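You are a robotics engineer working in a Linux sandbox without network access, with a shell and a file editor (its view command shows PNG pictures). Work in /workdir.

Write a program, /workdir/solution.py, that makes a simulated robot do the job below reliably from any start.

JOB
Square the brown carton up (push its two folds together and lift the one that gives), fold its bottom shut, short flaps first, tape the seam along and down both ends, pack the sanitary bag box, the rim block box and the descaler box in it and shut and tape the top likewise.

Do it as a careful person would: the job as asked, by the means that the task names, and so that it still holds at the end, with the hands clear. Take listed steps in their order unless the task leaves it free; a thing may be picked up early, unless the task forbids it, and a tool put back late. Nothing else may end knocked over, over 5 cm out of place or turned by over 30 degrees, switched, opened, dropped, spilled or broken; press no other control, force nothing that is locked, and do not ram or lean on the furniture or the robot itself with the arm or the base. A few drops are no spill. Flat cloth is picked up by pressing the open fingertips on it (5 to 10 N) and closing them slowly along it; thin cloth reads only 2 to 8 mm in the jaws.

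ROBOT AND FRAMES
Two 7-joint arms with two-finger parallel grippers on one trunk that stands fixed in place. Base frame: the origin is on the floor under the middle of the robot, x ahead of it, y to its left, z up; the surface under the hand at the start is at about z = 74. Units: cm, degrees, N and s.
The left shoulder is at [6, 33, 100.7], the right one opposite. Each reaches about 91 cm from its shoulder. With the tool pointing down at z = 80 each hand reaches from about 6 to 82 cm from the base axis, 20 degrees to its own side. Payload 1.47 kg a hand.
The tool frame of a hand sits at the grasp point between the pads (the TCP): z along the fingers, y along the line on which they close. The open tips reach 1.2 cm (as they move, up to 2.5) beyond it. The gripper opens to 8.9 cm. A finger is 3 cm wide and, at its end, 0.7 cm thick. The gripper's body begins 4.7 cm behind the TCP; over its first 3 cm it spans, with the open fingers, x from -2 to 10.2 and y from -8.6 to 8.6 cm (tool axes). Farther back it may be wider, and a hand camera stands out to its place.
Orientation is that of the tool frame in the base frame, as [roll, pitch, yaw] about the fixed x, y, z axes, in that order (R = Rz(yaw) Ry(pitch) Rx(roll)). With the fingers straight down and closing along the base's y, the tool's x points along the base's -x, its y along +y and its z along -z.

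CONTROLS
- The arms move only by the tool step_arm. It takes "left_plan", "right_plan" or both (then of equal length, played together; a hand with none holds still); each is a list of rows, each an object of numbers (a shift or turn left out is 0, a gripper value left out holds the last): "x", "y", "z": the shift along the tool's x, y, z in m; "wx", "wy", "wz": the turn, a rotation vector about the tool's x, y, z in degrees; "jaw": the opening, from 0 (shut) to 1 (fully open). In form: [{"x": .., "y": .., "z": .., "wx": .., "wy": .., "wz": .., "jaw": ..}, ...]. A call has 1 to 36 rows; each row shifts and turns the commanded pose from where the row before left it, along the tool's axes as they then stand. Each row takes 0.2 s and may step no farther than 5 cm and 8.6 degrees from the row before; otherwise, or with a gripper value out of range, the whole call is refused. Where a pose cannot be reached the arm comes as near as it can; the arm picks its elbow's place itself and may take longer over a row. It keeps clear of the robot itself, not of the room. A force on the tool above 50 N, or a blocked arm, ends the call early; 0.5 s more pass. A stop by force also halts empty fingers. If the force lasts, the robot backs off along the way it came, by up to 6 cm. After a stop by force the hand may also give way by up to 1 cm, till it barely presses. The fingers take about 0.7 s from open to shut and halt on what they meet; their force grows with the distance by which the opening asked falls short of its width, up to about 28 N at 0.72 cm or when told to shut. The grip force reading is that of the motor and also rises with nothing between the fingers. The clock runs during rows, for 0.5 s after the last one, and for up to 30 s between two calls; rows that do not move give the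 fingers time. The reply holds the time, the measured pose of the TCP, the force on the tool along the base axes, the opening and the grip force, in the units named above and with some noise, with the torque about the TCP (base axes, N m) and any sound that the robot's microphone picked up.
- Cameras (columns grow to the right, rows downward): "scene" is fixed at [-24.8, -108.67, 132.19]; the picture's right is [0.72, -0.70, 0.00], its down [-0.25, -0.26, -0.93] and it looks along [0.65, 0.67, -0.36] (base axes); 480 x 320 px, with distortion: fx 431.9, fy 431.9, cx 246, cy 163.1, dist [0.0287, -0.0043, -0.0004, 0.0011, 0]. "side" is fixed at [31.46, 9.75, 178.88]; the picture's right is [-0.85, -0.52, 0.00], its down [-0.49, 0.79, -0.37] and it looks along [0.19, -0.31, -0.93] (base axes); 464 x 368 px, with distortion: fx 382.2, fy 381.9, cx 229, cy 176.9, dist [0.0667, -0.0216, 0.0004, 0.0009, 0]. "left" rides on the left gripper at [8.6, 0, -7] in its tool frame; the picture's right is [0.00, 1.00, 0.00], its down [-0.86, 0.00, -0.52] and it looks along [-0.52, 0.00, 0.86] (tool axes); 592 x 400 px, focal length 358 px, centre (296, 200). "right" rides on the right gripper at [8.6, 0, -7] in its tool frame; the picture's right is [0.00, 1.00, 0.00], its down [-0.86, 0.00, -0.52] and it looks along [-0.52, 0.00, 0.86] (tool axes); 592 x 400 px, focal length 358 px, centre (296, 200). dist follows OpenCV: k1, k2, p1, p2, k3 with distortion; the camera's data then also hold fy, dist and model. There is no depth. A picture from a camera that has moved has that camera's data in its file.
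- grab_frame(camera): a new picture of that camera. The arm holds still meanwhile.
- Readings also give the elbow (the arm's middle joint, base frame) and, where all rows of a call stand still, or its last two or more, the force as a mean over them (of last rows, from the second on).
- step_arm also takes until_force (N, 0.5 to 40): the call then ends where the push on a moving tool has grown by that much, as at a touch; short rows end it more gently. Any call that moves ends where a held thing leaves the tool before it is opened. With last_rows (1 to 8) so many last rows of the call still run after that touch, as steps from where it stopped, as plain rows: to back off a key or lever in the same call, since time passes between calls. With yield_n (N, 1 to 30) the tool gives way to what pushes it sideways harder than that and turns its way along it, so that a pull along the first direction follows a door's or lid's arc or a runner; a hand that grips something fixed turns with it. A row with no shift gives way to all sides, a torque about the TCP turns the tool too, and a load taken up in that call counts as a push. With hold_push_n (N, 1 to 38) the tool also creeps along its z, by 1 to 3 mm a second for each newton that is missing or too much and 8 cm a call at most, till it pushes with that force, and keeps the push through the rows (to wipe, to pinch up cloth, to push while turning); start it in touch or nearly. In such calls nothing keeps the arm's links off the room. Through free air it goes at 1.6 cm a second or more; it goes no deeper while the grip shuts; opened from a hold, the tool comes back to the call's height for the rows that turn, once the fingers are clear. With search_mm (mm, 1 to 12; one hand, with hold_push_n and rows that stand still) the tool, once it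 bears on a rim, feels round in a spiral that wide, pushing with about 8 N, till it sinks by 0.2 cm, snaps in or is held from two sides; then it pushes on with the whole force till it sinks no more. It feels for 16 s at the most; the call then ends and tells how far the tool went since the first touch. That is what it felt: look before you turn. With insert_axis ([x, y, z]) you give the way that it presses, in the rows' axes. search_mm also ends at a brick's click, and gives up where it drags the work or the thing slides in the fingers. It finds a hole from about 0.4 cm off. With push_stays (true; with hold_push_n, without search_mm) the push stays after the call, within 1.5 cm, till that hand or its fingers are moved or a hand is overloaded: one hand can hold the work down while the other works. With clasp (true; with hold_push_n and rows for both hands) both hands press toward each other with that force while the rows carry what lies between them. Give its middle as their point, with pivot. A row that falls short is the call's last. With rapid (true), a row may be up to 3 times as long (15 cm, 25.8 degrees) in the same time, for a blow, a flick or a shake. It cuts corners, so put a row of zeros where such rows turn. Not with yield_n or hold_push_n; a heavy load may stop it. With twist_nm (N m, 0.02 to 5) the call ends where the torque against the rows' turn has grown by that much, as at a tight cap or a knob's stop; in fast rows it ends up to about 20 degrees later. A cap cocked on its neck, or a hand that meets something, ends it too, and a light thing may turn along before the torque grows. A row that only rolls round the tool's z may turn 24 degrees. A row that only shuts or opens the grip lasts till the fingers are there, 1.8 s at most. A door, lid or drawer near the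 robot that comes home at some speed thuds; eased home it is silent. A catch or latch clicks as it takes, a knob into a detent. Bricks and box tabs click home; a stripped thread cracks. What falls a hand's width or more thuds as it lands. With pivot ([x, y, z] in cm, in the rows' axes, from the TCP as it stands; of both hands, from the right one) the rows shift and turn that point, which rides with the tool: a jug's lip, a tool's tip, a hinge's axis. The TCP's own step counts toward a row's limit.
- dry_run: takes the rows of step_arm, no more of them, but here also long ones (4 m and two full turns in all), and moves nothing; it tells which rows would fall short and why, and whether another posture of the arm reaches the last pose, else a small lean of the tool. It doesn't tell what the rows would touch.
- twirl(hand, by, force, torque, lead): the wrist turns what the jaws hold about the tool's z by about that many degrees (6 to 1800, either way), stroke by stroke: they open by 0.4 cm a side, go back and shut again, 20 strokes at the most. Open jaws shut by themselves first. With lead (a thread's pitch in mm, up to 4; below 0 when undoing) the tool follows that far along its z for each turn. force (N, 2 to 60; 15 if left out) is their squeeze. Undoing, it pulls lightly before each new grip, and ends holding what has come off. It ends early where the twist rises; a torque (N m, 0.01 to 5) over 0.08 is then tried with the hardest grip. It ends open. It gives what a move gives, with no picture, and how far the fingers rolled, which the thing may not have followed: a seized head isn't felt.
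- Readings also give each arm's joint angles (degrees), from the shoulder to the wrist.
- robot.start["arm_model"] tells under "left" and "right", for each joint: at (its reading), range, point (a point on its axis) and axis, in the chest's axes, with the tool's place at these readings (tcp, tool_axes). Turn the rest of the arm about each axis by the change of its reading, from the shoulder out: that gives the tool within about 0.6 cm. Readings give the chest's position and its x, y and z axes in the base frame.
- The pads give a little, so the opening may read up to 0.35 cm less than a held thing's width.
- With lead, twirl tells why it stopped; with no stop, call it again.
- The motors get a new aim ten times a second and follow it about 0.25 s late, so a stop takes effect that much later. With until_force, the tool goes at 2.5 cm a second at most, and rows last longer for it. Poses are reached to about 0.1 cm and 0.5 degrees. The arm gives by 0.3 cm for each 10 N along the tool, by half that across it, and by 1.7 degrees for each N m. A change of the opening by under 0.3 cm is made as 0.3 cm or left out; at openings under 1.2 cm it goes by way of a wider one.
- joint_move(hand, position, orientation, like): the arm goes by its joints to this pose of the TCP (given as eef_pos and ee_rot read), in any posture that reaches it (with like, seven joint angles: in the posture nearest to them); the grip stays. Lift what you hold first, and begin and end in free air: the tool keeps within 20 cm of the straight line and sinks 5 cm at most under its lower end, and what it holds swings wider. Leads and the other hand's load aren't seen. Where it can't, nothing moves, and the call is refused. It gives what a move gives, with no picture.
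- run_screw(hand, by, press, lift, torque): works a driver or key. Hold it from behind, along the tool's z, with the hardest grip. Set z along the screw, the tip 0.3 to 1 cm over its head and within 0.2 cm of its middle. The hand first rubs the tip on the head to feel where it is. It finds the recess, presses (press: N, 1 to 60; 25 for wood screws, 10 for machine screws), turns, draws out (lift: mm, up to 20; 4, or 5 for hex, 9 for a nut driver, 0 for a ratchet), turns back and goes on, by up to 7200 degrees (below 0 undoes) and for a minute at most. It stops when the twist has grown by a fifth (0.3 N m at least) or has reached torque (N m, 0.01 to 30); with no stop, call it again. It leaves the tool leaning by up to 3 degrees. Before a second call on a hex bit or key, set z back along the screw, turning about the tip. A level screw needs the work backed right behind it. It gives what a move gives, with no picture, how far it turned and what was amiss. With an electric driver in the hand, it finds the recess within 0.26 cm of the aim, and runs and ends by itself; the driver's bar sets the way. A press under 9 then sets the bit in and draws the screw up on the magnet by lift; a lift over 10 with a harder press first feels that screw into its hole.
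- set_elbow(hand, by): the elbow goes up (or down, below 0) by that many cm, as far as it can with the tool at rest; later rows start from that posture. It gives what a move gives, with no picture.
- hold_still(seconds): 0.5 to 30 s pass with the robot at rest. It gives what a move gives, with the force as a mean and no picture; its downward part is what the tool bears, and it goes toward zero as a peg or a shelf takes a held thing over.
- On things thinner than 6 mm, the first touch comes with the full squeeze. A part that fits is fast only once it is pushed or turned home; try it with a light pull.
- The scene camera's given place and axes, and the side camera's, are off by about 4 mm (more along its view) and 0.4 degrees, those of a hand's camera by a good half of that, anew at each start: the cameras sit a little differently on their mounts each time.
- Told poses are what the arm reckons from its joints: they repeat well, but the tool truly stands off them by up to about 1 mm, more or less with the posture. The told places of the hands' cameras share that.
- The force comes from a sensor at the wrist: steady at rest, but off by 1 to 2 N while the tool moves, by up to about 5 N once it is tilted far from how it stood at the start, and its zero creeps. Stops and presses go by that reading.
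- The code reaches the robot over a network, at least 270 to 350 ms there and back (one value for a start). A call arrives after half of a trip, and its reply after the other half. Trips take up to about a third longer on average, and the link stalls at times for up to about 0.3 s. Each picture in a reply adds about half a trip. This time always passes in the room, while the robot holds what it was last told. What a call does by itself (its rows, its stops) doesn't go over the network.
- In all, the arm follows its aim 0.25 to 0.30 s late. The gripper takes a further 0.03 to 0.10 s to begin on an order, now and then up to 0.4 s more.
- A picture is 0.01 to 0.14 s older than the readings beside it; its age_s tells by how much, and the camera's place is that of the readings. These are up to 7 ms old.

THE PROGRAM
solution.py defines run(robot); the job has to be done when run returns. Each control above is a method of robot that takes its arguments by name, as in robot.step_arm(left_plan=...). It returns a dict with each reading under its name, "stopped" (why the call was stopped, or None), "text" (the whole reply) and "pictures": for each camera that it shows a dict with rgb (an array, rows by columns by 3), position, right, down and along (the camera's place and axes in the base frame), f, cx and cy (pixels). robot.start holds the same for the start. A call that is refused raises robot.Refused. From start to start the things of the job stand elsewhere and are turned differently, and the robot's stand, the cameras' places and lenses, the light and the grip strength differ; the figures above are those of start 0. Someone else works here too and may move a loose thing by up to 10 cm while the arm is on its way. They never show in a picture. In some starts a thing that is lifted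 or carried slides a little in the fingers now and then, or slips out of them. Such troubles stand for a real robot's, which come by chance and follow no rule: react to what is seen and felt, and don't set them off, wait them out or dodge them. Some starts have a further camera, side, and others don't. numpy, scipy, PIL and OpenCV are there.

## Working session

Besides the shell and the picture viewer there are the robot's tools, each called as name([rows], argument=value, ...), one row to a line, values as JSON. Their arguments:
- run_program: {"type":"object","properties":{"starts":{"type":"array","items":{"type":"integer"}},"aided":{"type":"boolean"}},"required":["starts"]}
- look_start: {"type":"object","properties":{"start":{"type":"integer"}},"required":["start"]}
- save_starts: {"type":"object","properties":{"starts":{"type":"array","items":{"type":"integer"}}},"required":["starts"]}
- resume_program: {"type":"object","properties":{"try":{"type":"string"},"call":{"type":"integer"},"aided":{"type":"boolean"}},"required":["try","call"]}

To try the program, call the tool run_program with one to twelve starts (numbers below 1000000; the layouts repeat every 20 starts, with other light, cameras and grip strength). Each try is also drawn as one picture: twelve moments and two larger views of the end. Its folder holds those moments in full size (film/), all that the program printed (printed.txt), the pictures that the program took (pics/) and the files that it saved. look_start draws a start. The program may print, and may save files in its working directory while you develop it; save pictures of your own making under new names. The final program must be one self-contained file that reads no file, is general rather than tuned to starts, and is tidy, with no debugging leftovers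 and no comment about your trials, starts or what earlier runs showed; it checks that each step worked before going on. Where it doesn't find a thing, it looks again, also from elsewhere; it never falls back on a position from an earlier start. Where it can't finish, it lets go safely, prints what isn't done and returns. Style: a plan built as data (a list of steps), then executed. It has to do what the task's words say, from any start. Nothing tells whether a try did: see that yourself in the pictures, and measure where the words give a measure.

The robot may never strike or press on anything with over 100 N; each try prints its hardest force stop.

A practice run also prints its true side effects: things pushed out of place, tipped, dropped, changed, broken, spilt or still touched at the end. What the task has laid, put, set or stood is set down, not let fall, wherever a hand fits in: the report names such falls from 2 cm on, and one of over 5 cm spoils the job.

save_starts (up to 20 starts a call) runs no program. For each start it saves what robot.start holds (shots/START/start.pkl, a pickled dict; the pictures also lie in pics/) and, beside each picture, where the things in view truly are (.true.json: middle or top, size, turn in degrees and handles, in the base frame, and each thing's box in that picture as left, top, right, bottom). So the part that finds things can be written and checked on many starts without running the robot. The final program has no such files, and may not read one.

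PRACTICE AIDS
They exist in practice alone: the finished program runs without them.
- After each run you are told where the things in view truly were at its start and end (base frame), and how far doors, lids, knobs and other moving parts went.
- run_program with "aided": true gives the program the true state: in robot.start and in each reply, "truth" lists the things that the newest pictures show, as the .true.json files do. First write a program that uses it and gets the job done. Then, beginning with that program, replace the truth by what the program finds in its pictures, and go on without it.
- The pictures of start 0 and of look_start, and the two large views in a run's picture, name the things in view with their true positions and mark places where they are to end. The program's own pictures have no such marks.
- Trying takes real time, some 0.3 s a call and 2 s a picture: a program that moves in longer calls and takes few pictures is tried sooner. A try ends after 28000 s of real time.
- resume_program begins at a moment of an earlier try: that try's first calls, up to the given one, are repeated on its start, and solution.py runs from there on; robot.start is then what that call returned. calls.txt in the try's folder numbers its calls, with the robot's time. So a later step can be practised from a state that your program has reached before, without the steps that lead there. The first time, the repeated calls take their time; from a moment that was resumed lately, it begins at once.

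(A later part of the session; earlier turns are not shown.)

```bash
cd /workdir; sed -n 1,420p steps.py
```

```text
# ---------------------------------------------------------------- the job

class Job:
    """The robot, and where the things were last seen."""

    def __init__(self, robot):
        self.arms = Arms(robot, robot.start['arm_model'])
        self.eyes = Eyes(robot, self.arms)
        self.box = self.gun = self.gun_place = self.best_spot = self.spot = None
        # While the hands have something: the grasp of the tape gun, the pose at which a small box was taken,
        # and how far apart hands that clasp the carton are free of it.
        self.gun_grasp = self.taken_at = self.clasp = None
        self.goods, self.lifted = {}, set()

    def see_carton(self, expected=None, hands=HANDS):
        """Looks where and how the carton is."""
        expected = expected or self.box
        stances = ('flat', 'lying', 'standing') + (('upright',) if expected and expected.stance in ('standing', 'upright') else ())
        point = expected.middle if expected else vec(45, -20, TABLE)
        self.box = self.eyes.seek('carton', lambda views: spot_carton(views, expected, stances), point, hands)
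        self.saw()  #D
        return self.box

    def watch_carton(self):
        """Looks with the right hand alone whether the carton has been moved."""
        before = self.box
        now = self.see_carton(hands=['right'])
        if np.linalg.norm(now.middle - before.middle) < 0.7 and abs(wrap(now.yaw - before.yaw)) < 3:
            self.box = before
        return self.box

    def see_good(self, name):
        point = self.goods[name].middle if name in self.goods else vec(46, 10, TABLE)
        self.goods[name] = self.eyes.seek(name, lambda views: spot_good(views, name), point, ['left'])
        return self.goods[name]

    def see_gun(self):
        point = self.gun.middle if self.gun else vec(48, -50, TABLE)
        self.gun = self.eyes.seek('tape gun', spot_gun, point, ['right'], 0)
        return self.gun

    def let_go(self, hands):
        """Sets down what those hands carry, frees them and lifts them clear."""
        arms, carried = self.arms, set(self.arms.laden)
        arms.laden.clear()
        arms.wait()
        arms.aim.update({h: arms.pose(h) for h in hands})
        grasp, taken_at, clasp = self.gun_grasp, self.taken_at, self.clasp
        self.gun_grasp = self.taken_at = self.clasp = None
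        if grasp and arms.opening('right') > 1.2:
            arms.go(step=1.5, right=raised(arms.aim['right'], 28))
            lay_gun_down(self, grasp)
        elif taken_at and arms.reply['left_grasp_force'] > 3:
            arms.go(step=3, left=[raised(pose, 26) for pose in (arms.aim['left'], taken_at)])
            arms.go(touch=4, left=taken_at)
        elif clasp:
            left, right = (arms.aim[h][0] for h in HANDS)
            arms.go(touch=3, **{h: shifted(arms.aim[h], -max(0, min(left[2], right[2]) - TABLE - 8) * UP) for h in HANDS})
            apart = heading(bearing(left - right)) * max(0, clasp - np.linalg.norm(left - right)) / 2
            arms.go(step=1, left=shifted(arms.aim['left'], apart), right=shifted(arms.aim['right'], -apart))
        elif carried and not grasp and not taken_at:
            arms.go(touch=3, **{h: shifted(arms.aim[h], -5 * UP) for h in carried})
        holding = [h for h in hands if arms.opening(h) > 0.1]
        if holding:
            arms.grip(**{h: np.clip((arms.opening(h) + 0.8) / 8.9, 0.3, 1) for h in holding})
        back = {h: shifted(arms.aim[h], -3 * arms.aim[h][1][:, 2] if h in holding else 3 * UP)
                for h in hands if arms.aim[h][0][2] < TABLE + 33}
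        if back:
            with contextlib.suppress(OutOfReach):
                arms.go(step=2, **{h: [pose, raised(pose, 36)] for h, pose in back.items()})


def check(condition, trouble):
    if not condition:
        raise Trouble(trouble)


def survey(job):
    """Finds the things, and from views with the hands turned three ways, how the cameras sit."""
    eyes = job.eyes
    places = {'left': vec(50, 6, TABLE), 'right': vec(50, -46, TABLE)}
    outward = {'left': heading(90), 'right': heading(270)}
    turned = eyes.look_from(**{h: camera_pose(places[h] + 48 * UP, -UP, outward[h]) for h in HANDS})
    ahead = eyes.look_from(**{h: aimed(places[h] + vec(5, 0, 55), places[h] + vec(-3, 2, 0)) for h in HANDS})
    job.goods = {name: spot_good([turned[0], ahead[0]], name) or job.see_good(name) for name in GOODS}
    job.gun = spot_gun([turned[1], ahead[1]]) or job.see_gun()
    flat = spot_carton(turned + ahead, None, ['flat']) or job.see_carton()
    marks = {'left': np.mean([good.middle for good in job.goods.values()], 0), 'right': job.gun.point(HUB)}
    near = eyes.look_from(**{h: (at_height(marks[h] + 2 * outward[h], 23), axes(-UP, outward[h]), 1) for h in HANDS})
    left = eyes.calibrate('left', [turned[0], ahead[0], near[0]], list(job.goods.values()))
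    right = eyes.calibrate('right', [turned[1], ahead[1], near[1]], [job.gun])
    job.goods = {name: good.refit(left, 0.5) for name, good in job.goods.items()}
    job.gun, job.box = job.gun.refit(right, 0.5), flat.refit(left + right, 0.5)
    job.gun_place = lying_gun(job.gun.middle, job.gun.yaw)
    job.best_spot = np.clip(job.box.middle[0] + 3.5, WORK_SPOT[0] - 2.5, WORK_SPOT[0]), WORK_SPOT[1]
    job.saw(left + right, True)  #D


# ---------------------------------------------------------------- squaring up

def room_around(job, places, length, width):
    """How far the goods and the tape gun are from a rectangle of that size at each of the places (x, y, yaw)."""
    bodies = [body for thing in (*job.goods.values(), job.gun) for part in thing.bodies().values() for body in part]
    points = np.vstack([np.linspace(body, np.roll(body, k, 0), 7).reshape(-1, 3) for body in bodies for k in (2, 4)])
    points = np.vstack([points, job.gun.point(ROLLER + 1.5 * CIRCLE)])
    dx, dy, (c, s) = points[:, 0] - places[:, :1], points[:, 1] - places[:, 1:2], cos_sin(places[:, 2:])
    return np.maximum(np.abs(c * dx + s * dy) - length / 2, np.abs(c * dy - s * dx) - width / 2).min(1)


def place_grid(*values):
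    return np.column_stack([axis.ravel() for axis in np.meshgrid(*values)])


def flat_place(job):
    """A place close by, within easy reach, at which the hands fit in at both folds."""
    start = vec(*job.box.middle[:2], job.box.yaw % 360)
    places = place_grid(start[0] + np.arange(-6, 3.1), start[1] + np.arange(-8, 8.1, 0.5), np.arange(258, 279, 5.0))
    room = np.minimum(room_around(job, places, 41.6, 27.2), room_around(job, places, 50, 9))
    on_way = np.min([room_around(job, start + k * (places - start), 41.6, 27.2) for k in (0.25, 0.5, 0.75)], 0)
    cost = 10 * np.maximum(0, 2 - room) + 30 * np.maximum(0, 0.8 - on_way) + np.abs(places - (*job.best_spot, 268)) @ (0.5, 0.15, 0.1)
    return places[cost.argmin()]


def free_place(job, yaws, length, width):
    """The place nearest to the work spot at which a rectangle of that size is clear of the other things."""
    places = place_grid(np.arange(40, 47.1, 0.5), np.arange(-32, -9.9, 0.5), [0])
    room = np.min([room_around(job, places + (0, 0, yaw), length, width) for yaw in yaws], 0)
    cost = 10 * np.maximum(0, 2 - room) + np.abs(places[:, :2] - job.best_spot) @ (2, 1)
    return at_height(places[cost.argmin()], 0)


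def make_room(job):
    """Slides the flat carton under both hands' fingertips to where there is room at its folds."""
    def hands(x, y, yaw, height):
        return [side_hand(vec(x, y, TABLE + height) + s * 11 * heading(yaw), s * heading(yaw + 30 * s), 0) for s in (-1, 1)]

    if job.box.stance != 'flat':
        return
    arms, start, end = job.arms, (*job.box.middle[:2], job.box.yaw % 360), flat_place(job)
    print('drag', vec(*start), end, room_around(job, end[None], 41.6, 27.2), room_around(job, end[None], 50, 9))  #D
    if np.abs(end - start) @ (1, 1, 0.3) > 1.5:
        arms.travel(**dict(zip(HANDS, hands(*start, 14))))
        arms.go(**both([hands(*start, 2.5)]))
        arms.go(step=0.5, **both([hands(*start, 0.55)]))
        job.note('pressed')  #D
        arms.go(step=1.0, swing=3, **both([hands(*k, 0.55) for k in between([start, end], 6)]))
        arms.go(step=2.0, **both([hands(*end, 8)]))
    flat = job.see_carton(flat_carton(*end))
    check(flat.stance == 'flat' and np.abs(vec(*flat.middle[:2], flat.yaw % 360) - end) @ (1, 1, 0.3) < 3,
          'the flat carton did not come to its place')


def push_folds(job):
    """Pushes the folds together, lifts the left one, and lets the opened carton down on its front wall."""
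    if job.box.stance != 'flat':
        return
    arms, e = job.arms, job.box.e
    apex = at_height(job.box.middle, 0) + (LONG - SHORT) / 2 * e

    def hands(front, right, squeeze, lean, lift=0.0, below=2.6):
        """The fingertips below the folds, when the front and the right wall rise at those angles."""
        (cf, sf), (cr, sr) = cos_sin(front), cos_sin(right)
        skin = BOARD * max(sf, sr) - squeeze
        return (side_hand(apex - (24 * cf + skin) * e + max(0.2 + lift, 24 * sf - below) * UP, -e, lean),
                side_hand(apex + (17 * cr + skin) * e + max(0.2, 17 * sr - below) * UP, e, lean))

    arms.travel(**dict(zip(HANDS, [shifted(pose, 14 * UP, 0.55) for pose in hands(0, 0, -1, 0)])))
    arms.go(**both([[shifted(pose, 6 * UP) for pose in hands(0, 0, -1, 0)]]))
    check(not arms.go(touch=8, **both([hands(0, 0, -1, 0)])), 'a hand met something beside a fold')
    job.clasp = 46
    arms.go(step=0.5, **both([hands(0, 0, 0.5, 0)]))
    job.note('touch')  #D
    arms.go(step=0.4, **both([hands(0, 0, 0.6, 0, 2), hands(0, 0, 1.6, 0, 2)]))
    job.note('crack')  #D
    opening = [(5, 0, 1.5, 0, 2, 0.5), (11, 8, 1.0, 0, 2, 0.6), (20, 20, 0.45, 5, 2, 0.8), (32, 37, 0.3, 13, 2, 1.4),
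               (48, 60, 0.2, 16, 2, 2.6)]
    laying = [(48, 60, 0.2, 16), (32, 58, 0.2, 14), (16, 54, 0.2, 10), (5, 50, 0, 5), (0, 42, -0.5, 3), (0, 25, -1, 3)]
    arms.go(**both([hands(*k) for k in between(opening, 8)]))
    job.note('open')  #D
    arms.wait(3)
    arms.go(**both([hands(*k) for k in between(laying, 7)]))
    job.clasp = None
    arms.go(**{h: shifted(arms.aim[h], 20 * UP) for h in HANDS})
    box = job.see_carton(Carton('lying', *(apex - 6 * e)[:2], job.box.yaw, 45))
    check(box.stance != 'flat' and box.angle > 25, 'the carton did not open')


def stand_up(job):
    """Takes the lying carton by the upper flap that faces the robot and stands it on its far end."""
    def hand(pitch, point, jaw):
        c, s = cos_sin(wrap(box.yaw - 232))
        return point, axes(c * turn(e, -pitch) @ -box.near + s * e, e), jaw

    arms, box, e = job.arms, job.box, job.box.e
    if box.stance != 'lying':
        return
    foot = free_place(job, [box.yaw], LONG + SHORT * cos_sin(box.angle)[0], SHORT) - 3 * heading(0)
    edge = box.point(0, 1, REACH - 0.6)
    grasp = hand(12, edge - np.clip(-24 - edge[1], 3.5, 7.5) * e, 0.7)
    way = []
    for k in np.linspace(0, 1, 16)[1:]:
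        height = np.interp(k, [0, 0.15, 0.5, 0.75, 1], [box.middle[2] - TABLE, 11, 15.5, 16.5, 15.5])
        centre = at_height(box.middle + (foot - box.middle) * k, height)
        way.append(hand(12 + 93 * k, centre + turn(e, -90 * k) @ (grasp[0] - box.middle), 0))
    before = shifted(grasp, -6.5 * grasp[1][:, 2], 0.7)
    aside = shifted(before, min(0, grasp[0][1] + 19) * e, 0.7)
    arms.swing('left', shifted(aside, 14 * UP), [aside, before, grasp, *way])
    arms.go(left=[shifted(aside, 2 * UP, 0.7), before])
    arms.go(step=1.5, left=grasp)
    arms.grip(left=0)
    job.note('pinched')  #D
    check(arms.opening('left') > 0.15, 'the fingers missed the flap')
    arms.laden.add('left')
    arms.go(step=2.5, swing=5, left=way)
    job.note('turned')  #D
    arms.go(step=0.6, swing=4, left=hand(92, way[-1][0] - 1.7 * UP, 0))
    arms.laden.clear()
    arms.grip(left=0.6)
    arms.go(left=shifted(arms.aim['left'], 6 * UP - 4 * arms.aim['left'][1][:, 2]))
    box = job.see_carton(Carton('standing', *(foot + 1.5 * (e + box.near))[:2], box.yaw, box.angle + 10))
    check(box.stance == 'standing', 'the carton does not stand')


def square_up(job):
    """Holds the standing carton by its short flaps, works its creases past square and sets it down square."""
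    def hands(x, y, yaw, angle, height, jaw=None):
        frame = axes(-UP, heading(yaw + angle))
        return [(vec(x, y, TABLE + height) + s * LONG / 2 * heading(yaw), frame, jaw) for s in (-1, 1)]

    arms, box = job.arms, job.box
    job.spot = free_place(job, SEAM_YAW + np.arange(0, 31, 10), LONG + 1, SHORT + 2)
    start = (*box.middle[:2], box.yaw % 360, box.angle)
    end = (*job.spot[:2], SEAM_YAW)
    past = 135 if box.angle < 90 else 55
    arms.travel(**dict(zip(HANDS, hands(*start, 33, 0.6))))
    arms.go(step=2, **both([hands(*start, 25.4)]))
    arms.grip(left=0, right=0)
    job.note('pinch')  #D
    check(min(map(arms.opening, HANDS)) > 0.15, 'the fingers missed a short flap')
    arms.laden.update(HANDS)
    keys = [(*start, 25.4), (*start, 26.4), (*start[:3], past, 26.4)]
    arms.go(swing=5, **both([hands(*k) for k in between(keys, 12)]))
    arms.wait(1)
    job.note('over')  #D
    arms.go(swing=5, **both([hands(*k) for k in between([keys[-1], (*start[:3], 90, 26.4), (*end, 90, 26.4)], 7)]))
    arms.go(step=0.5, **both([hands(*end, 90, 25.35)]))
    arms.laden.clear()
    arms.grip(left=0.5, right=0.5)
    arms.go(**both([hands(*end, 90, 33)]))
    box = job.see_carton(Carton('standing', *end))
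    check(box.stance == 'standing' and abs(box.angle - 90) < 6, 'the carton is not square')


# ---------------------------------------------------------------- shutting and taping

def on_flap(hinge, out, angle, radius):
    """A point on a flap's outer face, when it is folded in by that angle."""
    c, s = cos_sin(angle)
    return hinge + radius * (c * UP - s * out) + 0.2 * (c * out + s * UP)


def fold_hand(hinge, out, angle, lean=15):
    """A shut hand, nearly upright, that holds a flap at that angle."""
    if angle <= 90 - lean:
        return side_hand(on_flap(hinge, out, angle, 7.3), out, lean, jaw=0)
    pose = side_hand(on_flap(hinge, out, angle, 4.3), out, lean, jaw=0)
    return shifted(pose, -3 * pose[1][:, 0], 0)


def seam_hand(box, along, across, height):
    """The left hand, reaching in low from the robot's side to press on the shut flaps."""
    return low_hand(box.rim(along, across, height), box.near, 66)


def fold_short_flaps(job):
    """Folds both short flaps in past level, so that they stay nearly shut."""
    def hands(angle, lift=0.0):
        return [shifted(fold_hand(box.rim(s * LONG / 2, 0, -BOARD), s * box.e, angle), lift * UP, 0) for s in (-1, 1)]

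    arms, box = job.arms, job.box
    if max(box.flaps[::2]) > 20:
        return
    start = min(0, *box.flaps[1::2]) - 20
    arms.travel(**dict(zip(HANDS, hands(start, 7))))
    arms.go(step=2, **both([hands(a) for a in np.linspace(start, 122, 21)]))
    job.note('creased')  #D
    arms.wait(6)
    arms.go(step=2, **both([hands(a) for a in np.linspace(122, 66, 9)] + [hands(60, 10)]))
    box = job.see_carton(box.folded(box.flaps[0], 65, box.flaps[2], 65))
    check(min(box.flaps[1::2]) > 35, 'a short flap stands up')


def fold_long_flaps(job):
    """The right hand keeps both short flaps down till the left has turned the near long flap over them.
    Then it folds the far one, and the left hand takes over both at the seam."""
    arms, box = job.arms, job.box
    e, near = box.e, box.near
    near_rest, far_rest = max(box.flaps[0], 0.6 * box.flaps[0]), box.flaps[2]

    def keeper(height, back=0.0):
        return low_hand(box.rim(-5.3 + back, -2.8, height), e, 66)

    def pincher(angle, back=0.0, jaw=None):
        up = turn(e, -angle) @ UP
        return box.rim(-11.6 - back, SHORT / 2, 0) + 6.8 * up, axes(e, up), jaw

    def far_hand(angle, lift=0.0):
        return shifted(fold_hand(box.rim(-5, -SHORT / 2, 0), -near, angle), lift * UP, 0)

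    def near_hand(angle, lift=0.0):
        return low_hand(on_flap(box.rim(6, SHORT / 2, 0), near, angle, 7.5) + lift * UP, near, 66)

    creased = min(near_rest, far_rest) > 35
    if not creased:
        arms.swing('left', shifted(pincher(near_rest, 8), 14 * UP), [pincher(a) for a in np.linspace(near_rest, 60, 6)])
        arms.travel(left=shifted(pincher(near_rest, 6), 5 * UP, 0.6), right=keeper(14))
        job.q()  #D
        arms.go(step=2, left=[pincher(near_rest, 5), pincher(near_rest)], right=keeper(3.5 if near_rest < 45 else 14))
        arms.grip(left=0)
        check(arms.opening('left') > 0.15, 'the fingers missed the near flap')
        if near_rest < 45:
            arms.go(step=0.8, right=keeper(-1.8))
            job.note('kept')  #D
            arms.go(swing=5, left=[pincher(a) for a in np.linspace(near_rest, 45, 10)])
            job.note('45')  #D
            arms.go(step=1.5, right=[keeper(2, 1), keeper(4, 4), keeper(8, 7), keeper(14, 9)])
        arms.go(swing=5, left=[pincher(a) for a in np.linspace(max(45, near_rest), 60, 4)])
    start = min(far_rest, 60) - 20
    arms.travel(right=far_hand(start, 4.5))
    angles = [*np.linspace(start, 45, 10), *np.linspace(50, 90, 6)]
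    arms.go(step=1.8, right=[far_hand(a) for a in angles] + [far_hand(90, -0.8)])
    job.note('far 90')  #D
    if not creased:
        arms.grip(left=0.3)
        arms.go(step=2, left=[pincher(55, 4), shifted(pincher(50, 7), 8 * UP)])
    arms.swing('left', low_hand(box.rim(-16, 20, 20), near, 0))
    arms.swing('left', near_hand(10, 12))
    arms.go(left=near_hand(10, 4))
    job.q()  #D
    arms.go(step=1.5, left=[near_hand(a) for a in np.linspace(10, 85, 10)])
    arms.go(step=0.8, left=[seam_hand(box, *k) for k in ((8, 0.2, 0.6), (8, -0.8, 0.6), (8, -0.8, -1.1))])
    job.note('held')  #D
    arms.go(step=2, right=far_hand(90, 12))


def hold_flaps(job):
    """Makes sure that the left hand presses the long flaps shut, and looks just where their seam is."""
    arms, box = job.arms, job.box
    if arms.force('left')[2] < 10:
        arms.go(step=0.8, left=[seam_hand(box, 8, -0.8, height) for height in (0.6, -1.1)])
    above = job.eyes.look_from(right=aimed(at_height(box.rim(0, -3, 0), 54), box.rim(0, -3, 0)))
    shut = box.folded(90, 90, 90, 90)
    check(min(job.see_carton(shut, ['right']).flaps[::2]) > 75, 'a long flap stands up')
    job.box = shut.refit(above)
    job.saw(above)  #D


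def close_in(job, hand, thing, pose_over, spot, lifts, onward):
    """Comes down over a thing by stages and looks at each, in case it has been moved."""
    arms = job.arms
    for _ in range(3):
        arms.swing(hand, pose_over(thing, lifts[0]), [pose_over(thing, lift) for lift in (0, 23)] + onward)
        for lift in lifts:
            arms.go(**{hand: pose_over(thing, lift)})
            before, thing = thing, spot([job.eyes.look(hand)])
            check(thing, 'a thing is no longer where it was')
            if np.linalg.norm(thing.middle - before.middle) > 1.5 or abs(wrap(thing.yaw - before.yaw, 180)) > 12:
                break
        else:
            return thing
        arms.go(**{hand: shifted(arms.aim[hand], (lifts[0] - lift) * UP)})
    raise Trouble('a thing does not stay in its place')


def over_gun(gun, grasp, lift, jaw=None):
    return shifted(gun.hand_at(grasp), lift * UP, jaw)


def swing_gun_round(job):
    """Lifts the tape gun by its handle's end till it hangs from the fingers, turns it, and lets it down in its place."""
    def over(gun, lift, jaw=0.6):
        frame = axes(-UP, heading(gun.yaw + 180 * (gun.shape is GUN_BACK)))
        return gun.point(GUN_END) + (0.7 + lift) * UP, frame, jaw

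    def laying(slope, lean, lift=0.0):
        c, s = cos_sin(slope)
        frame = turn(home.frame[:, 1], -lean) @ axes(-UP, home.e)
        return home.point(GUN_END) + length * (s * UP + (1 - c) * home.e) + lift * UP - 0.7 * frame[:, 2], frame, None

    arms, home, length = job.arms, job.gun_place, 27.5
    gun = close_in(job, 'right', job.gun, over, spot_gun, (14,), [])
    job.saw_thing('red tape gun', gun); job.q()  #D
    arms.go(step=2.5, right=over(gun, 7))
    check(not arms.go(touch=6, right=over(gun, 0)), 'the fingers met something at the tape gun')
    arms.grip(right=0)
    check(1.5 < arms.opening('right') < 2.8, 'the fingers missed the handle')
    arms.laden.add('right')
    rising = [length * (s * UP + (1 - c) / 2 * gun.e) for c, s in map(cos_sin, range(10, 91, 10))]
    arms.go(step=2, right=[shifted(over(gun, 0), by) for by in (*rising, rising[-1] + 4 * UP)])
    job.hang('up')  #D
    arms.travel(right=laying(60, 0, 8))
    job.hang('turned')  #D
    arms.go(step=2, swing=4, right=laying(70, 35, 5))
    job.hang('leant')  #D
    arms.go(step=1.2, swing=4, right=[laying(slope, 10 + slope * 25 / 70, 0.8) for slope in range(70, 0, -10)])
    job.hang('low')  #D
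    arms.go(touch=4, right=laying(0, 10))
    job.hang('down')  #D
    arms.laden.clear()
    arms.grip(right=0.5)
    arms.go(step=2.5, right=laying(0, 10, 15))


def ready_gun(job):
    """Finds the tape gun, and lays it the right way again if it has come to lie otherwise."""
    def awry(gun):
        return gun.shape is GUN_BACK or abs(wrap(gun.yaw - job.gun_place.yaw)) > 35
```

```bash
cd /workdir; sed -n 420,809p steps.py
```

```text
    if awry(job.see_gun()):
        swing_gun_round(job)
        check(not awry(job.see_gun()), 'the tape gun does not lie the right way')
    job.saw_thing('red tape gun', job.gun)  #D


def lift_gun(job, onward):
    arms = job.arms
    gun = job.gun = close_in(job, 'right', job.gun, lambda gun, lift: over_gun(gun, GUN_GRASP, lift, 0.55),
                             spot_gun, (17,), onward)
    job.saw_thing('red tape gun', gun)  #D
    check(gun.shape is GUN, 'the tape gun lies upside down')
    arms.go(step=2.5, right=over_gun(gun, GUN_GRASP, 5))
    arms.go(step=2, right=gun.hand_at(GUN_GRASP))
    arms.grip(right=0)
    check(1.5 < arms.opening('right') < 2.8, 'the fingers missed the handle')
    job.gun_grasp = GUN_GRASP
    arms.laden.add('right')
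    arms.go(step=1.5, right=over_gun(gun, GUN_GRASP, 5))
    arms.go(step=3, right=over_gun(gun, GUN_GRASP, 24))


def take_gun(job):
    """Takes the tape gun by its handle, and looks how it sits in the hand."""
    ready = rolling(job, GUN_GRASP, -2, 6, 25, -4)
    lift_gun(job, [ready, rolling(job, GUN_GRASP, -15, -6, 6)])
    job.arms.go(step=3, swing=5, right=ready)
    grasp = job.eyes.in_hand('right', job.gun, GUN_GRASP)
    job.inhand(grasp)  #D
    check(grasp, 'the tape gun does not sit right in the hand')
    job.gun_grasp = grasp


def rolling(job, grasp, along, height, tilt, across=0.0):
    """The hand's pose with the roller there over the carton, and the handle tilted from upright along the seam."""
    side = -job.box.near
    ahead = turn(side, tilt) @ -UP
    frame = np.column_stack([ahead, np.cross(side, ahead), side])
    return job.gun.placed(job.box.rim(along, across, height) - frame @ ROLLER, frame).hand_at(grasp)


class Roller:
    """Leads the tape gun's roller through keys (along, height, tilt), set off by what it has felt of the carton."""

    def __init__(self, job):
        self.job, self.arms = job, job.arms
        self.offset, self.key, self.idle = np.zeros(3), None, None

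    def move(self, *keys, step=0.7):
        self.key = keys[-1]
        self.arms.go(step=step, swing=4, right=[rolling(self.job, self.job.gun_grasp, *key + self.offset) for key in keys])
        self.job.roller(self.key, self.offset)  #D

    def bear(self, outward, force, stiffness):
        """Moves in or out, so as to press on the face with that force."""
        felt = (self.arms.force('right') - self.idle) @ np.array([self.job.box.e, UP]).T @ outward
        self.offset[:2] += np.clip((felt - force) / stiffness, -0.8, 0.8) * vec(*outward)
        check(np.abs(self.offset).max() < 1.5, 'the roller does not bear on the carton')
        self.move(self.key)

    def cut(self, *keys):
        """Tilts the blade in till the tape snaps."""
        for key in keys:
            self.move(key)
            if 'snap' in self.arms.sounds:
                return

    def leave(self):
        along, height, tilt = (self.key + self.offset).tolist()
        along, self.offset = along + 3.5 * np.sign(along) * (height < 0), np.zeros(3)
        self.move((along, height + 0.3, tilt), (along, 3.5, max(tilt, 25)), step=1.5)


def tape_seam(job):
    """Rolls the tape up the far end, along the seam and down the near end, and cuts it there."""
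    arms, box, roller = job.arms, job.box, Roller(job)
    try:
        roller.move((-15, 3, 25), (-17, 0, 18), (-15.5, FAR, 6), step=2.5)
        roller.idle = arms.force('right')
        job.q(); job.f0 = arms.force('right')  #D
        roller.move((-13.6, FAR, 6), (-12, FAR, 6))
        roller.bear((-1, 0), 7.5, 4.5)
        roller.move((-12, -2, 8), (-12, -0.4, 8))
        roller.move((-13.2, 1, 13), (-13, 2.3, 18), (-11.6, 2.3, 18), (-11.6, 0.9, 18))
        roller.bear((0, 1), 10, 17)
        for along in (-6.5, -1):
            roller.move((along, 0.9, 15))
            roller.bear((0, 1), 10, 18)
        arms.go(step=1.2, left=[seam_hand(box, *k) for k in ((8, -0.6, 1.6), (4, 5.5, 1.6), (4, 5.5, -1.1))])
        for key, stiffness in (((4, 0.85, 24), 15), ((8, 0.65, 36), 10), ((11.8, 0.4, 45), 8)):
            roller.move(key)
            roller.bear((0, 1), 9, stiffness)
        roller.move((13.2, 0.7, 52), (14.2, 0.4, 58), (14, -0.6, 60), (12.2, -0.6, 60))
        roller.bear((1, 0), 8, 8)
        roller.move((12.2, NEAR, 60))
        roller.cut((12.2, NEAR, 50), (12.4, NEAR, 42), (12.7, NEAR, 36), (13, NEAR, 31))
    finally:
        roller.leave()
    arms.go(step=2, left=seam_hand(box, 4, 9, 7))


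def lay_gun_down(job, grasp):
    arms, gun = job.arms, job.gun_place
    grasp = job.eyes.in_hand('right', gun, grasp) or grasp
    job.inhand(grasp)  #D
    arms.go(step=3, swing=5, right=over_gun(gun, grasp, 20))
    arms.go(step=3, right=over_gun(gun, grasp, 3))
    arms.go(step=0.5, right=gun.hand_at(grasp))
    job.note('gun down')  #D
    arms.laden.discard('right')
    job.gun, job.gun_grasp = gun, None
    arms.grip(right=0.5)
    arms.go(step=2, right=over_gun(gun, grasp, 20))


def put_gun_back(job):
    """Lays the tape gun where it was found, and fetches it there if it lies elsewhere."""
    if job.gun_grasp:
        lay_gun_down(job, job.gun_grasp)
    for again in (True, False):
        ready_gun(job)
        if np.linalg.norm(job.gun.middle - job.gun_place.middle) < 3 and abs(wrap(job.gun.yaw - job.gun_place.yaw)) < 18:
            return
        check(again, 'the tape gun does not lie in its place')
        lift_gun(job, [])
        lay_gun_down(job, job.gun_grasp)


def look_at_ends(job, height, hands=HANDS):
    """Pictures of the carton's end walls, around that height over the table."""
    box = job.box
    places = {'left': box.rim(-30, 1, 0), 'right': box.rim(31, -14, 0)}
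    return job.eyes.look_from(**{h: aimed(at_height(places[h], height + 29), at_height(box.middle, height)) for h in hands})


def tape_contrast(views, points, across):
    """How much the colour at those points differs from that of the card to both sides of them."""
    on, beside = (np.array([p + side * t * across for p in points for side in (-1, 1)]) for t in (1, 4.5))
    return max(np.linalg.norm(view.colour(on) - view.colour(beside)) for view in views)


def check_seam(job):
    """Looks whether the flaps stay shut, and whether the tape's colour shows along the seam and down both ends."""
    ends = look_at_ends(job, job.box.rim(0, 0, -7)[2] - TABLE)
    box = job.see_carton(job.box.folded(90, 90, 90, 90))
    check(min(box.flaps[::2]) > 78, 'the flaps do not stay shut')
    job.dump('ends', ends, box)  #D
    stretches = [(ends + job.eyes.views, [box.rim(s + ds, 0, 0.2) for ds in (-1, 0, 1)]) for s in range(-10, 11, 4)]
    stretches += [([view], [box.rim(s * 12.35, 0, -z) for z in (1.5, 2.5, 3.5)]) for view, s in zip(ends, (-1, 1))]
    print('  tape', [round(float(tape_contrast(*stretch, box.near)), 2) for stretch in stretches])  #D
    check(min(tape_contrast(*stretch, box.near) for stretch in stretches) > 0.08,
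          'the tape does not run all along the seam and down both ends')


# ---------------------------------------------------------------- turning over and packing

def rolled_by(job):
    """How far the carton is rolled from having its taped end up. Its outline does not tell, but the tape's end does."""
    box, views = job.box, look_at_ends(job, 7, ['left'])
    middle, contrasts = at_height(box.rim(-12.35, 0, 0), 9.3), {}
    for spin in (0, 90, 180, 270):
        up = turn(box.e, spin) @ UP
        contrasts[spin] = tape_contrast(views, [middle + r * up for r in (6, 7, 8)], np.cross(box.e, up))
    print('  rolled', {k: round(float(v), 2) for k, v in contrasts.items()}); job.dump('roll', views, box)  #D
    return max(contrasts, key=contrasts.get)


def roll_over(job):
    """Clasps the carton by its end walls and rolls it over, rocking on the fingertips as it goes."""
    def hands(x, y, height, yaw, spin, lean, gap=-0.7, jaw=0.5):
        e, (c, s) = heading(yaw), cos_sin(lean)
        up = turn(e, spin) @ UP
        poses = []
        for out in (-e, e):
            frame = axes(-c * up - s * out, c * out - s * up)
            touch = vec(x, y, TABLE + height) + (LONG / 2 + BOARD / 2 + gap) * out + (0.5 if lean <= 90 else -2.5) * up
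            poses.append((touch - frame @ vec(-1.5 if lean <= 90 else 1.5, 0, tip_length(jaw)), frame, jaw))
        return poses

    def clearing(spin):
        c, s = cos_sin(spin)
        return max((REACH * c if c > 0 else -(HALF_WALL + 0.3) * c) + (SHORT / 2 + 0.2) * s + 1.5, 6 + 8.7 * s)

    arms, box, level = job.arms, job.box, 260
    x, y, start, spot, rest = *box.middle[:2], box.yaw % 360, job.spot[:2], HALF_WALL + 0.3
    arms.travel(**dict(zip(HANDS, hands(x, y, REACH + 12, start, 0, 35, 4))))
    arms.go(step=3, **both([hands(x, y, REACH, start, 0, 35, gap) for gap in (3, 0.8)]))
    job.clasp = 36
    arms.go(step=0.4, **both([hands(x, y, REACH, start, 0, 35)]))
    job.note('clasped')  #D
    lifting = [(x, y, REACH, start, 0, 35), (x, y, REACH + 1.5, start, 0, 35), (*spot, REACH + 1.5, level, 0, 50)]
    rolling_over = [(*spot, clearing(a), level, a, 50 + a * 68 / 180) for a in np.linspace(5, 180, 36)]
    lowering = [rolling_over[-1], (*spot, rest + 1.5, SEAM_YAW, 180, 126), (*spot, rest - 0.2, SEAM_YAW, 180, 126)]
    for keys, jaw in ((between(lifting, 5), 0.6), (rolling_over, 0.7), (between(lowering, 5), 0.8)):
        arms.go(step=2.5, swing=8, clasp=13, **both([hands(*k, jaw=jaw) for k in keys]))
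        job.note('spin')  #D
    arms.go(step=0.4, **both([hands(*lowering[-1], 0.8, 0.9)]))
    job.clasp = None
    arms.go(step=3, **both([hands(*spot, rest + lift, SEAM_YAW, 180, 126, 3, 0.9) for lift in (1, 18)]))
    job.see_carton(Carton('upright', *spot, SEAM_YAW))


def turn_over(job):
    """Stands the carton on its taped bottom."""
    if rolled_by(job) == 0:
        roll_over(job)
    check(rolled_by(job) == 180, 'the carton is not turned over')
    job.box = Carton('upright', *job.box.middle[:2], job.box.yaw)


def spread_long_flaps(job):
    """Bends the long flaps outward, to make room for the hand."""
    def hands(angle, lift=0.0):
        (c, s), poses = cos_sin(angle), []
        for out in (box.near, -box.near):
            inner = box.rim(0, 0, lift) + SHORT / 2 * out + 6.5 * (c * UP + s * out) + 0.3 * (s * UP - c * out)
            pose = side_hand(inner, out, 12, jaw=0)
            poses.append(shifted(pose, -3 * pose[1][:, 0], 0))
        return poses

    arms, box = job.arms, job.box
    arms.travel(**dict(zip(HANDS, hands(-12, 8))))
    job.q()  #D
    arms.go(step=1.5, **both([hands(a) for a in np.linspace(-12, 52, 9)]))
    job.note('spread')  #D
    arms.wait(2)
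    arms.go(step=2, **both([hands(a) for a in (40, 25, 10)] + [hands(10, 10)]))
    box = job.see_carton(box.folded(-25, 0, -25, 0))
    check(max(box.flaps[::2]) < -14, 'the long flaps are still in the way')


def packing_hand(tip, way, jaw=None):
    """The left hand with its fingertips at tip, leaning so that camera and wrist fit between the long walls."""
    c, s = cos_sin(14)
    frame = axes(s * way - c * UP, way)
    return tip - 2.3 * frame[:, 2], frame, jaw


def pick_up(job, name):
    """Takes a small box by its width. Where it lies close to the carton, the hand comes and goes from the side."""
    def over(good, lift, jaw=None):
        way, local = heading(wrap(good.yaw - 25, 180) + 25), job.box.local(good.middle)
        gap = (local - np.clip(local, -12.5, 12.5)) @ np.array([job.box.e, job.box.near])
        away = gap * max(0, 10 / (np.linalg.norm(gap) + 0.01) - 1)
        spot = good.middle + np.clip(away @ way, -1, 1) * way + (lift > 6) * away
        return packing_hand(at_height(spot, max(0.9, good.size[2] - 2.8) + lift), way, jaw)

    arms = job.arms
    good = close_in(job, 'left', job.see_good(name), lambda good, lift: over(good, lift, (good.size[1] + 1.8) / 8.9),
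                    lambda views: spot_good(views, name), (22, 7), [packing_hand(job.box.rim(0, 0, 13), -job.box.near)])
    job.saw_thing(name, good)  #D
    job.goods[name], pose = good, over(good, 0)
    check(not arms.go(touch=5, left=[over(good, 5), pose]), f'the fingers met something at the {name}')
    arms.grip(left=(good.size[1] - 0.45) / 8.9)
    print('  grip', arms.reply['left_grasp_force'], arms.opening('left'))  #D
    check(arms.reply['left_grasp_force'] > 4, f'the fingers missed the {name}')
    job.taken_at = pose
    job.lifted.add(name)
    arms.laden.add('left')
    arms.go(step=3, left=[over(good, lift) for lift in (5, 7, 23)])
    return good.grasp_of(pose)


def inside(box, along, height, across=0.3, jaw=None):
    """The left hand with its fingertips at that height over the carton's floor."""
    return packing_hand(at_height(box.rim(along, across, 0), FLOOR + height), -box.near, jaw)


def packed(job, name, along):
    """Looks down into the carton, and tells whether that box lies in it."""
    job.arms.travel(left=inside(job.box, along, 23, jaw=1))
    good = spot_good([job.eyes.look('left')], name, FLOOR)
    if not good or np.any(np.abs(job.box.local(good.middle)) > (LONG / 2, SHORT / 2)):
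        return False
    job.saw_thing(name, good); print('  in box', job.box.local(good.middle), round(wrap(good.yaw - job.box.yaw - 90, 180)))  #D
    job.goods[name] = good
    return True


def put_in(job, name):
    """Sets a small box down crosswise in the carton."""
    arms, entry = job.arms, GOODS[name][2]
    if name in job.lifted and packed(job, name, entry):
        return
    grasp = pick_up(job, name)
    box, good = job.watch_carton(), job.goods[name]
    _, width, height = good.size
    depth = max(0.9, height - 2.8)
    arms.travel(left=inside(box, entry, 23))
    seen = job.eyes.in_hand('left', good, grasp)
    job.inhand(seen, grasp, name)  #D
    check(seen, f'the {name} does not sit right in the hand')
    hand = inside(box, 0, 0)
    across = 0.3 + np.clip((hand[1] @ seen[1].T @ seen[0] + 2.3 * hand[1][:, 2]) @ box.near, -0.8, 0.8)
    print('  across', across)  #D
    arms.go(step=2.5, left=[inside(box, entry, lift, across) for lift in (21, depth + 11)])
    arms.go(touch=5, left=inside(box, entry, depth - 0.1, across))
    job.note('down')  #D
    check(arms.pose('left')[0][2] < inside(box, entry, depth + 1.6)[0][2], f'the {name} does not go down into the carton')
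    arms.laden.clear()
    job.taken_at = None
    arms.grip(left=(width + 0.9) / 8.9)
    arms.go(step=2.5, left=[inside(box, entry, lift) for lift in (height + 1.5, 21)])
    check(packed(job, name, entry), f'the {name} is not in the carton')


def push_aside(job, name):
    """Pushes a packed box to its end of the carton, to make room for the next."""
    arms, box, good, final = job.arms, job.box, job.goods[name], GOODS[name][3]
    sense, half = np.sign(final), good.size[1] / 2
    start, end = box.local(good.middle)[0] - sense * (half + 2.2), final - sense * (half + 0.8)
    if sense * box.local(good.middle)[0] > 6.4:
        return
    check(abs(start) < 4.5, f'the hand does not fit in beside the {name}')
    arms.go(step=2.5, left=[inside(box, start, 21, jaw=0), inside(box, start, good.size[2] + 1.5)])
    check(not arms.go(touch=5, left=inside(box, start, 1.1)), f'the fingers met something beside the {name}')
    arms.go(step=0.8, left=inside(box, end, 1.1))
    job.note('pushed')  #D
    arms.go(step=2.5, left=[inside(box, end - sense, lift) for lift in (3, 21)])
    check(packed(job, name, final / 2) and sense * box.local(job.goods[name].middle)[0] > 6.4,
          f'the {name} is still in the way')


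# ---------------------------------------------------------------- the plan

# After a step has failed, its hands let go, and the work is taken up again at the earlier action
# that it names, from the state that is then seen.
Step = namedtuple('Step', 'name action resume hands arguments', defaults=(None, HANDS, ()))
TRIES = 5


def closing(end):
    return [Step(f'fold the short {end} flaps in', fold_short_flaps),
            Step(f'fold the long {end} flaps shut', fold_long_flaps, fold_short_flaps),
            Step(f'find the tape gun for the {end}', ready_gun, hands=['right']),
            Step(f'hold the {end} flaps shut', hold_flaps, fold_short_flaps),
            Step(f'take the tape gun for the {end}', take_gun, ready_gun, ['right']),
            Step(f'tape the {end} seam', tape_seam, fold_short_flaps),
            Step(f'put the tape gun back after the {end}', put_gun_back),
            Step(f'check the {end} seam', check_seam, fold_short_flaps)]


def packing(name):
    aside = [Step(f'push the {name} aside', push_aside, put_in, arguments=[name])] if GOODS[name][3] else []
    return [Step(f'pack the {name}', put_in, arguments=[name])] + aside


PLAN = [Step('find the things', survey),
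        Step('make room at the folds', make_room),
        Step('push the folds together and lift the one that gives', push_folds, make_room),
        Step('stand the carton up', stand_up, make_room),
        Step('square the carton', square_up, make_room),
        *closing('bottom'),
        Step('turn the carton over', turn_over),
        Step('spread the long flaps', spread_long_flaps),
        *[step for name in GOODS for step in packing(name)],
        *closing('top')]


def attempt(job, what, action, *arguments):
    """Tells whether the action went through."""
    job.begin(what)  #D
    try:
        action(job, *arguments)
    except (Trouble, job.arms.robot.Refused) as trouble:
        print(f'Could not {what}: {trouble}.')
        job.failed()  #D
        return False
    job.save()  #D
    return True


def execute(job, plan):
    failures, index, freed = Counter(), 0, ()
    while index < len(plan):
        step = plan[index]
        found = not (freed and job.box) or attempt(job, 'see the carton', Job.see_carton, None, freed)
        if found and attempt(job, step.name, step.action, *step.arguments):
            index, freed = index + 1, ()
            continue
        failures[step.name] += 1
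        stuck = failures[step.name] == TRIES
        freed = HANDS if stuck else step.hands
        while step.resume and plan[index].action is not step.resume:
            index -= 1
        if not any(attempt(job, 'let go', Job.let_go, freed) for _ in range(2)) or stuck:
            print('Not done: ' + '; '.join(left.name for left in plan[index:]) + '.')
            return
    print('The carton is packed, shut and taped.')
```

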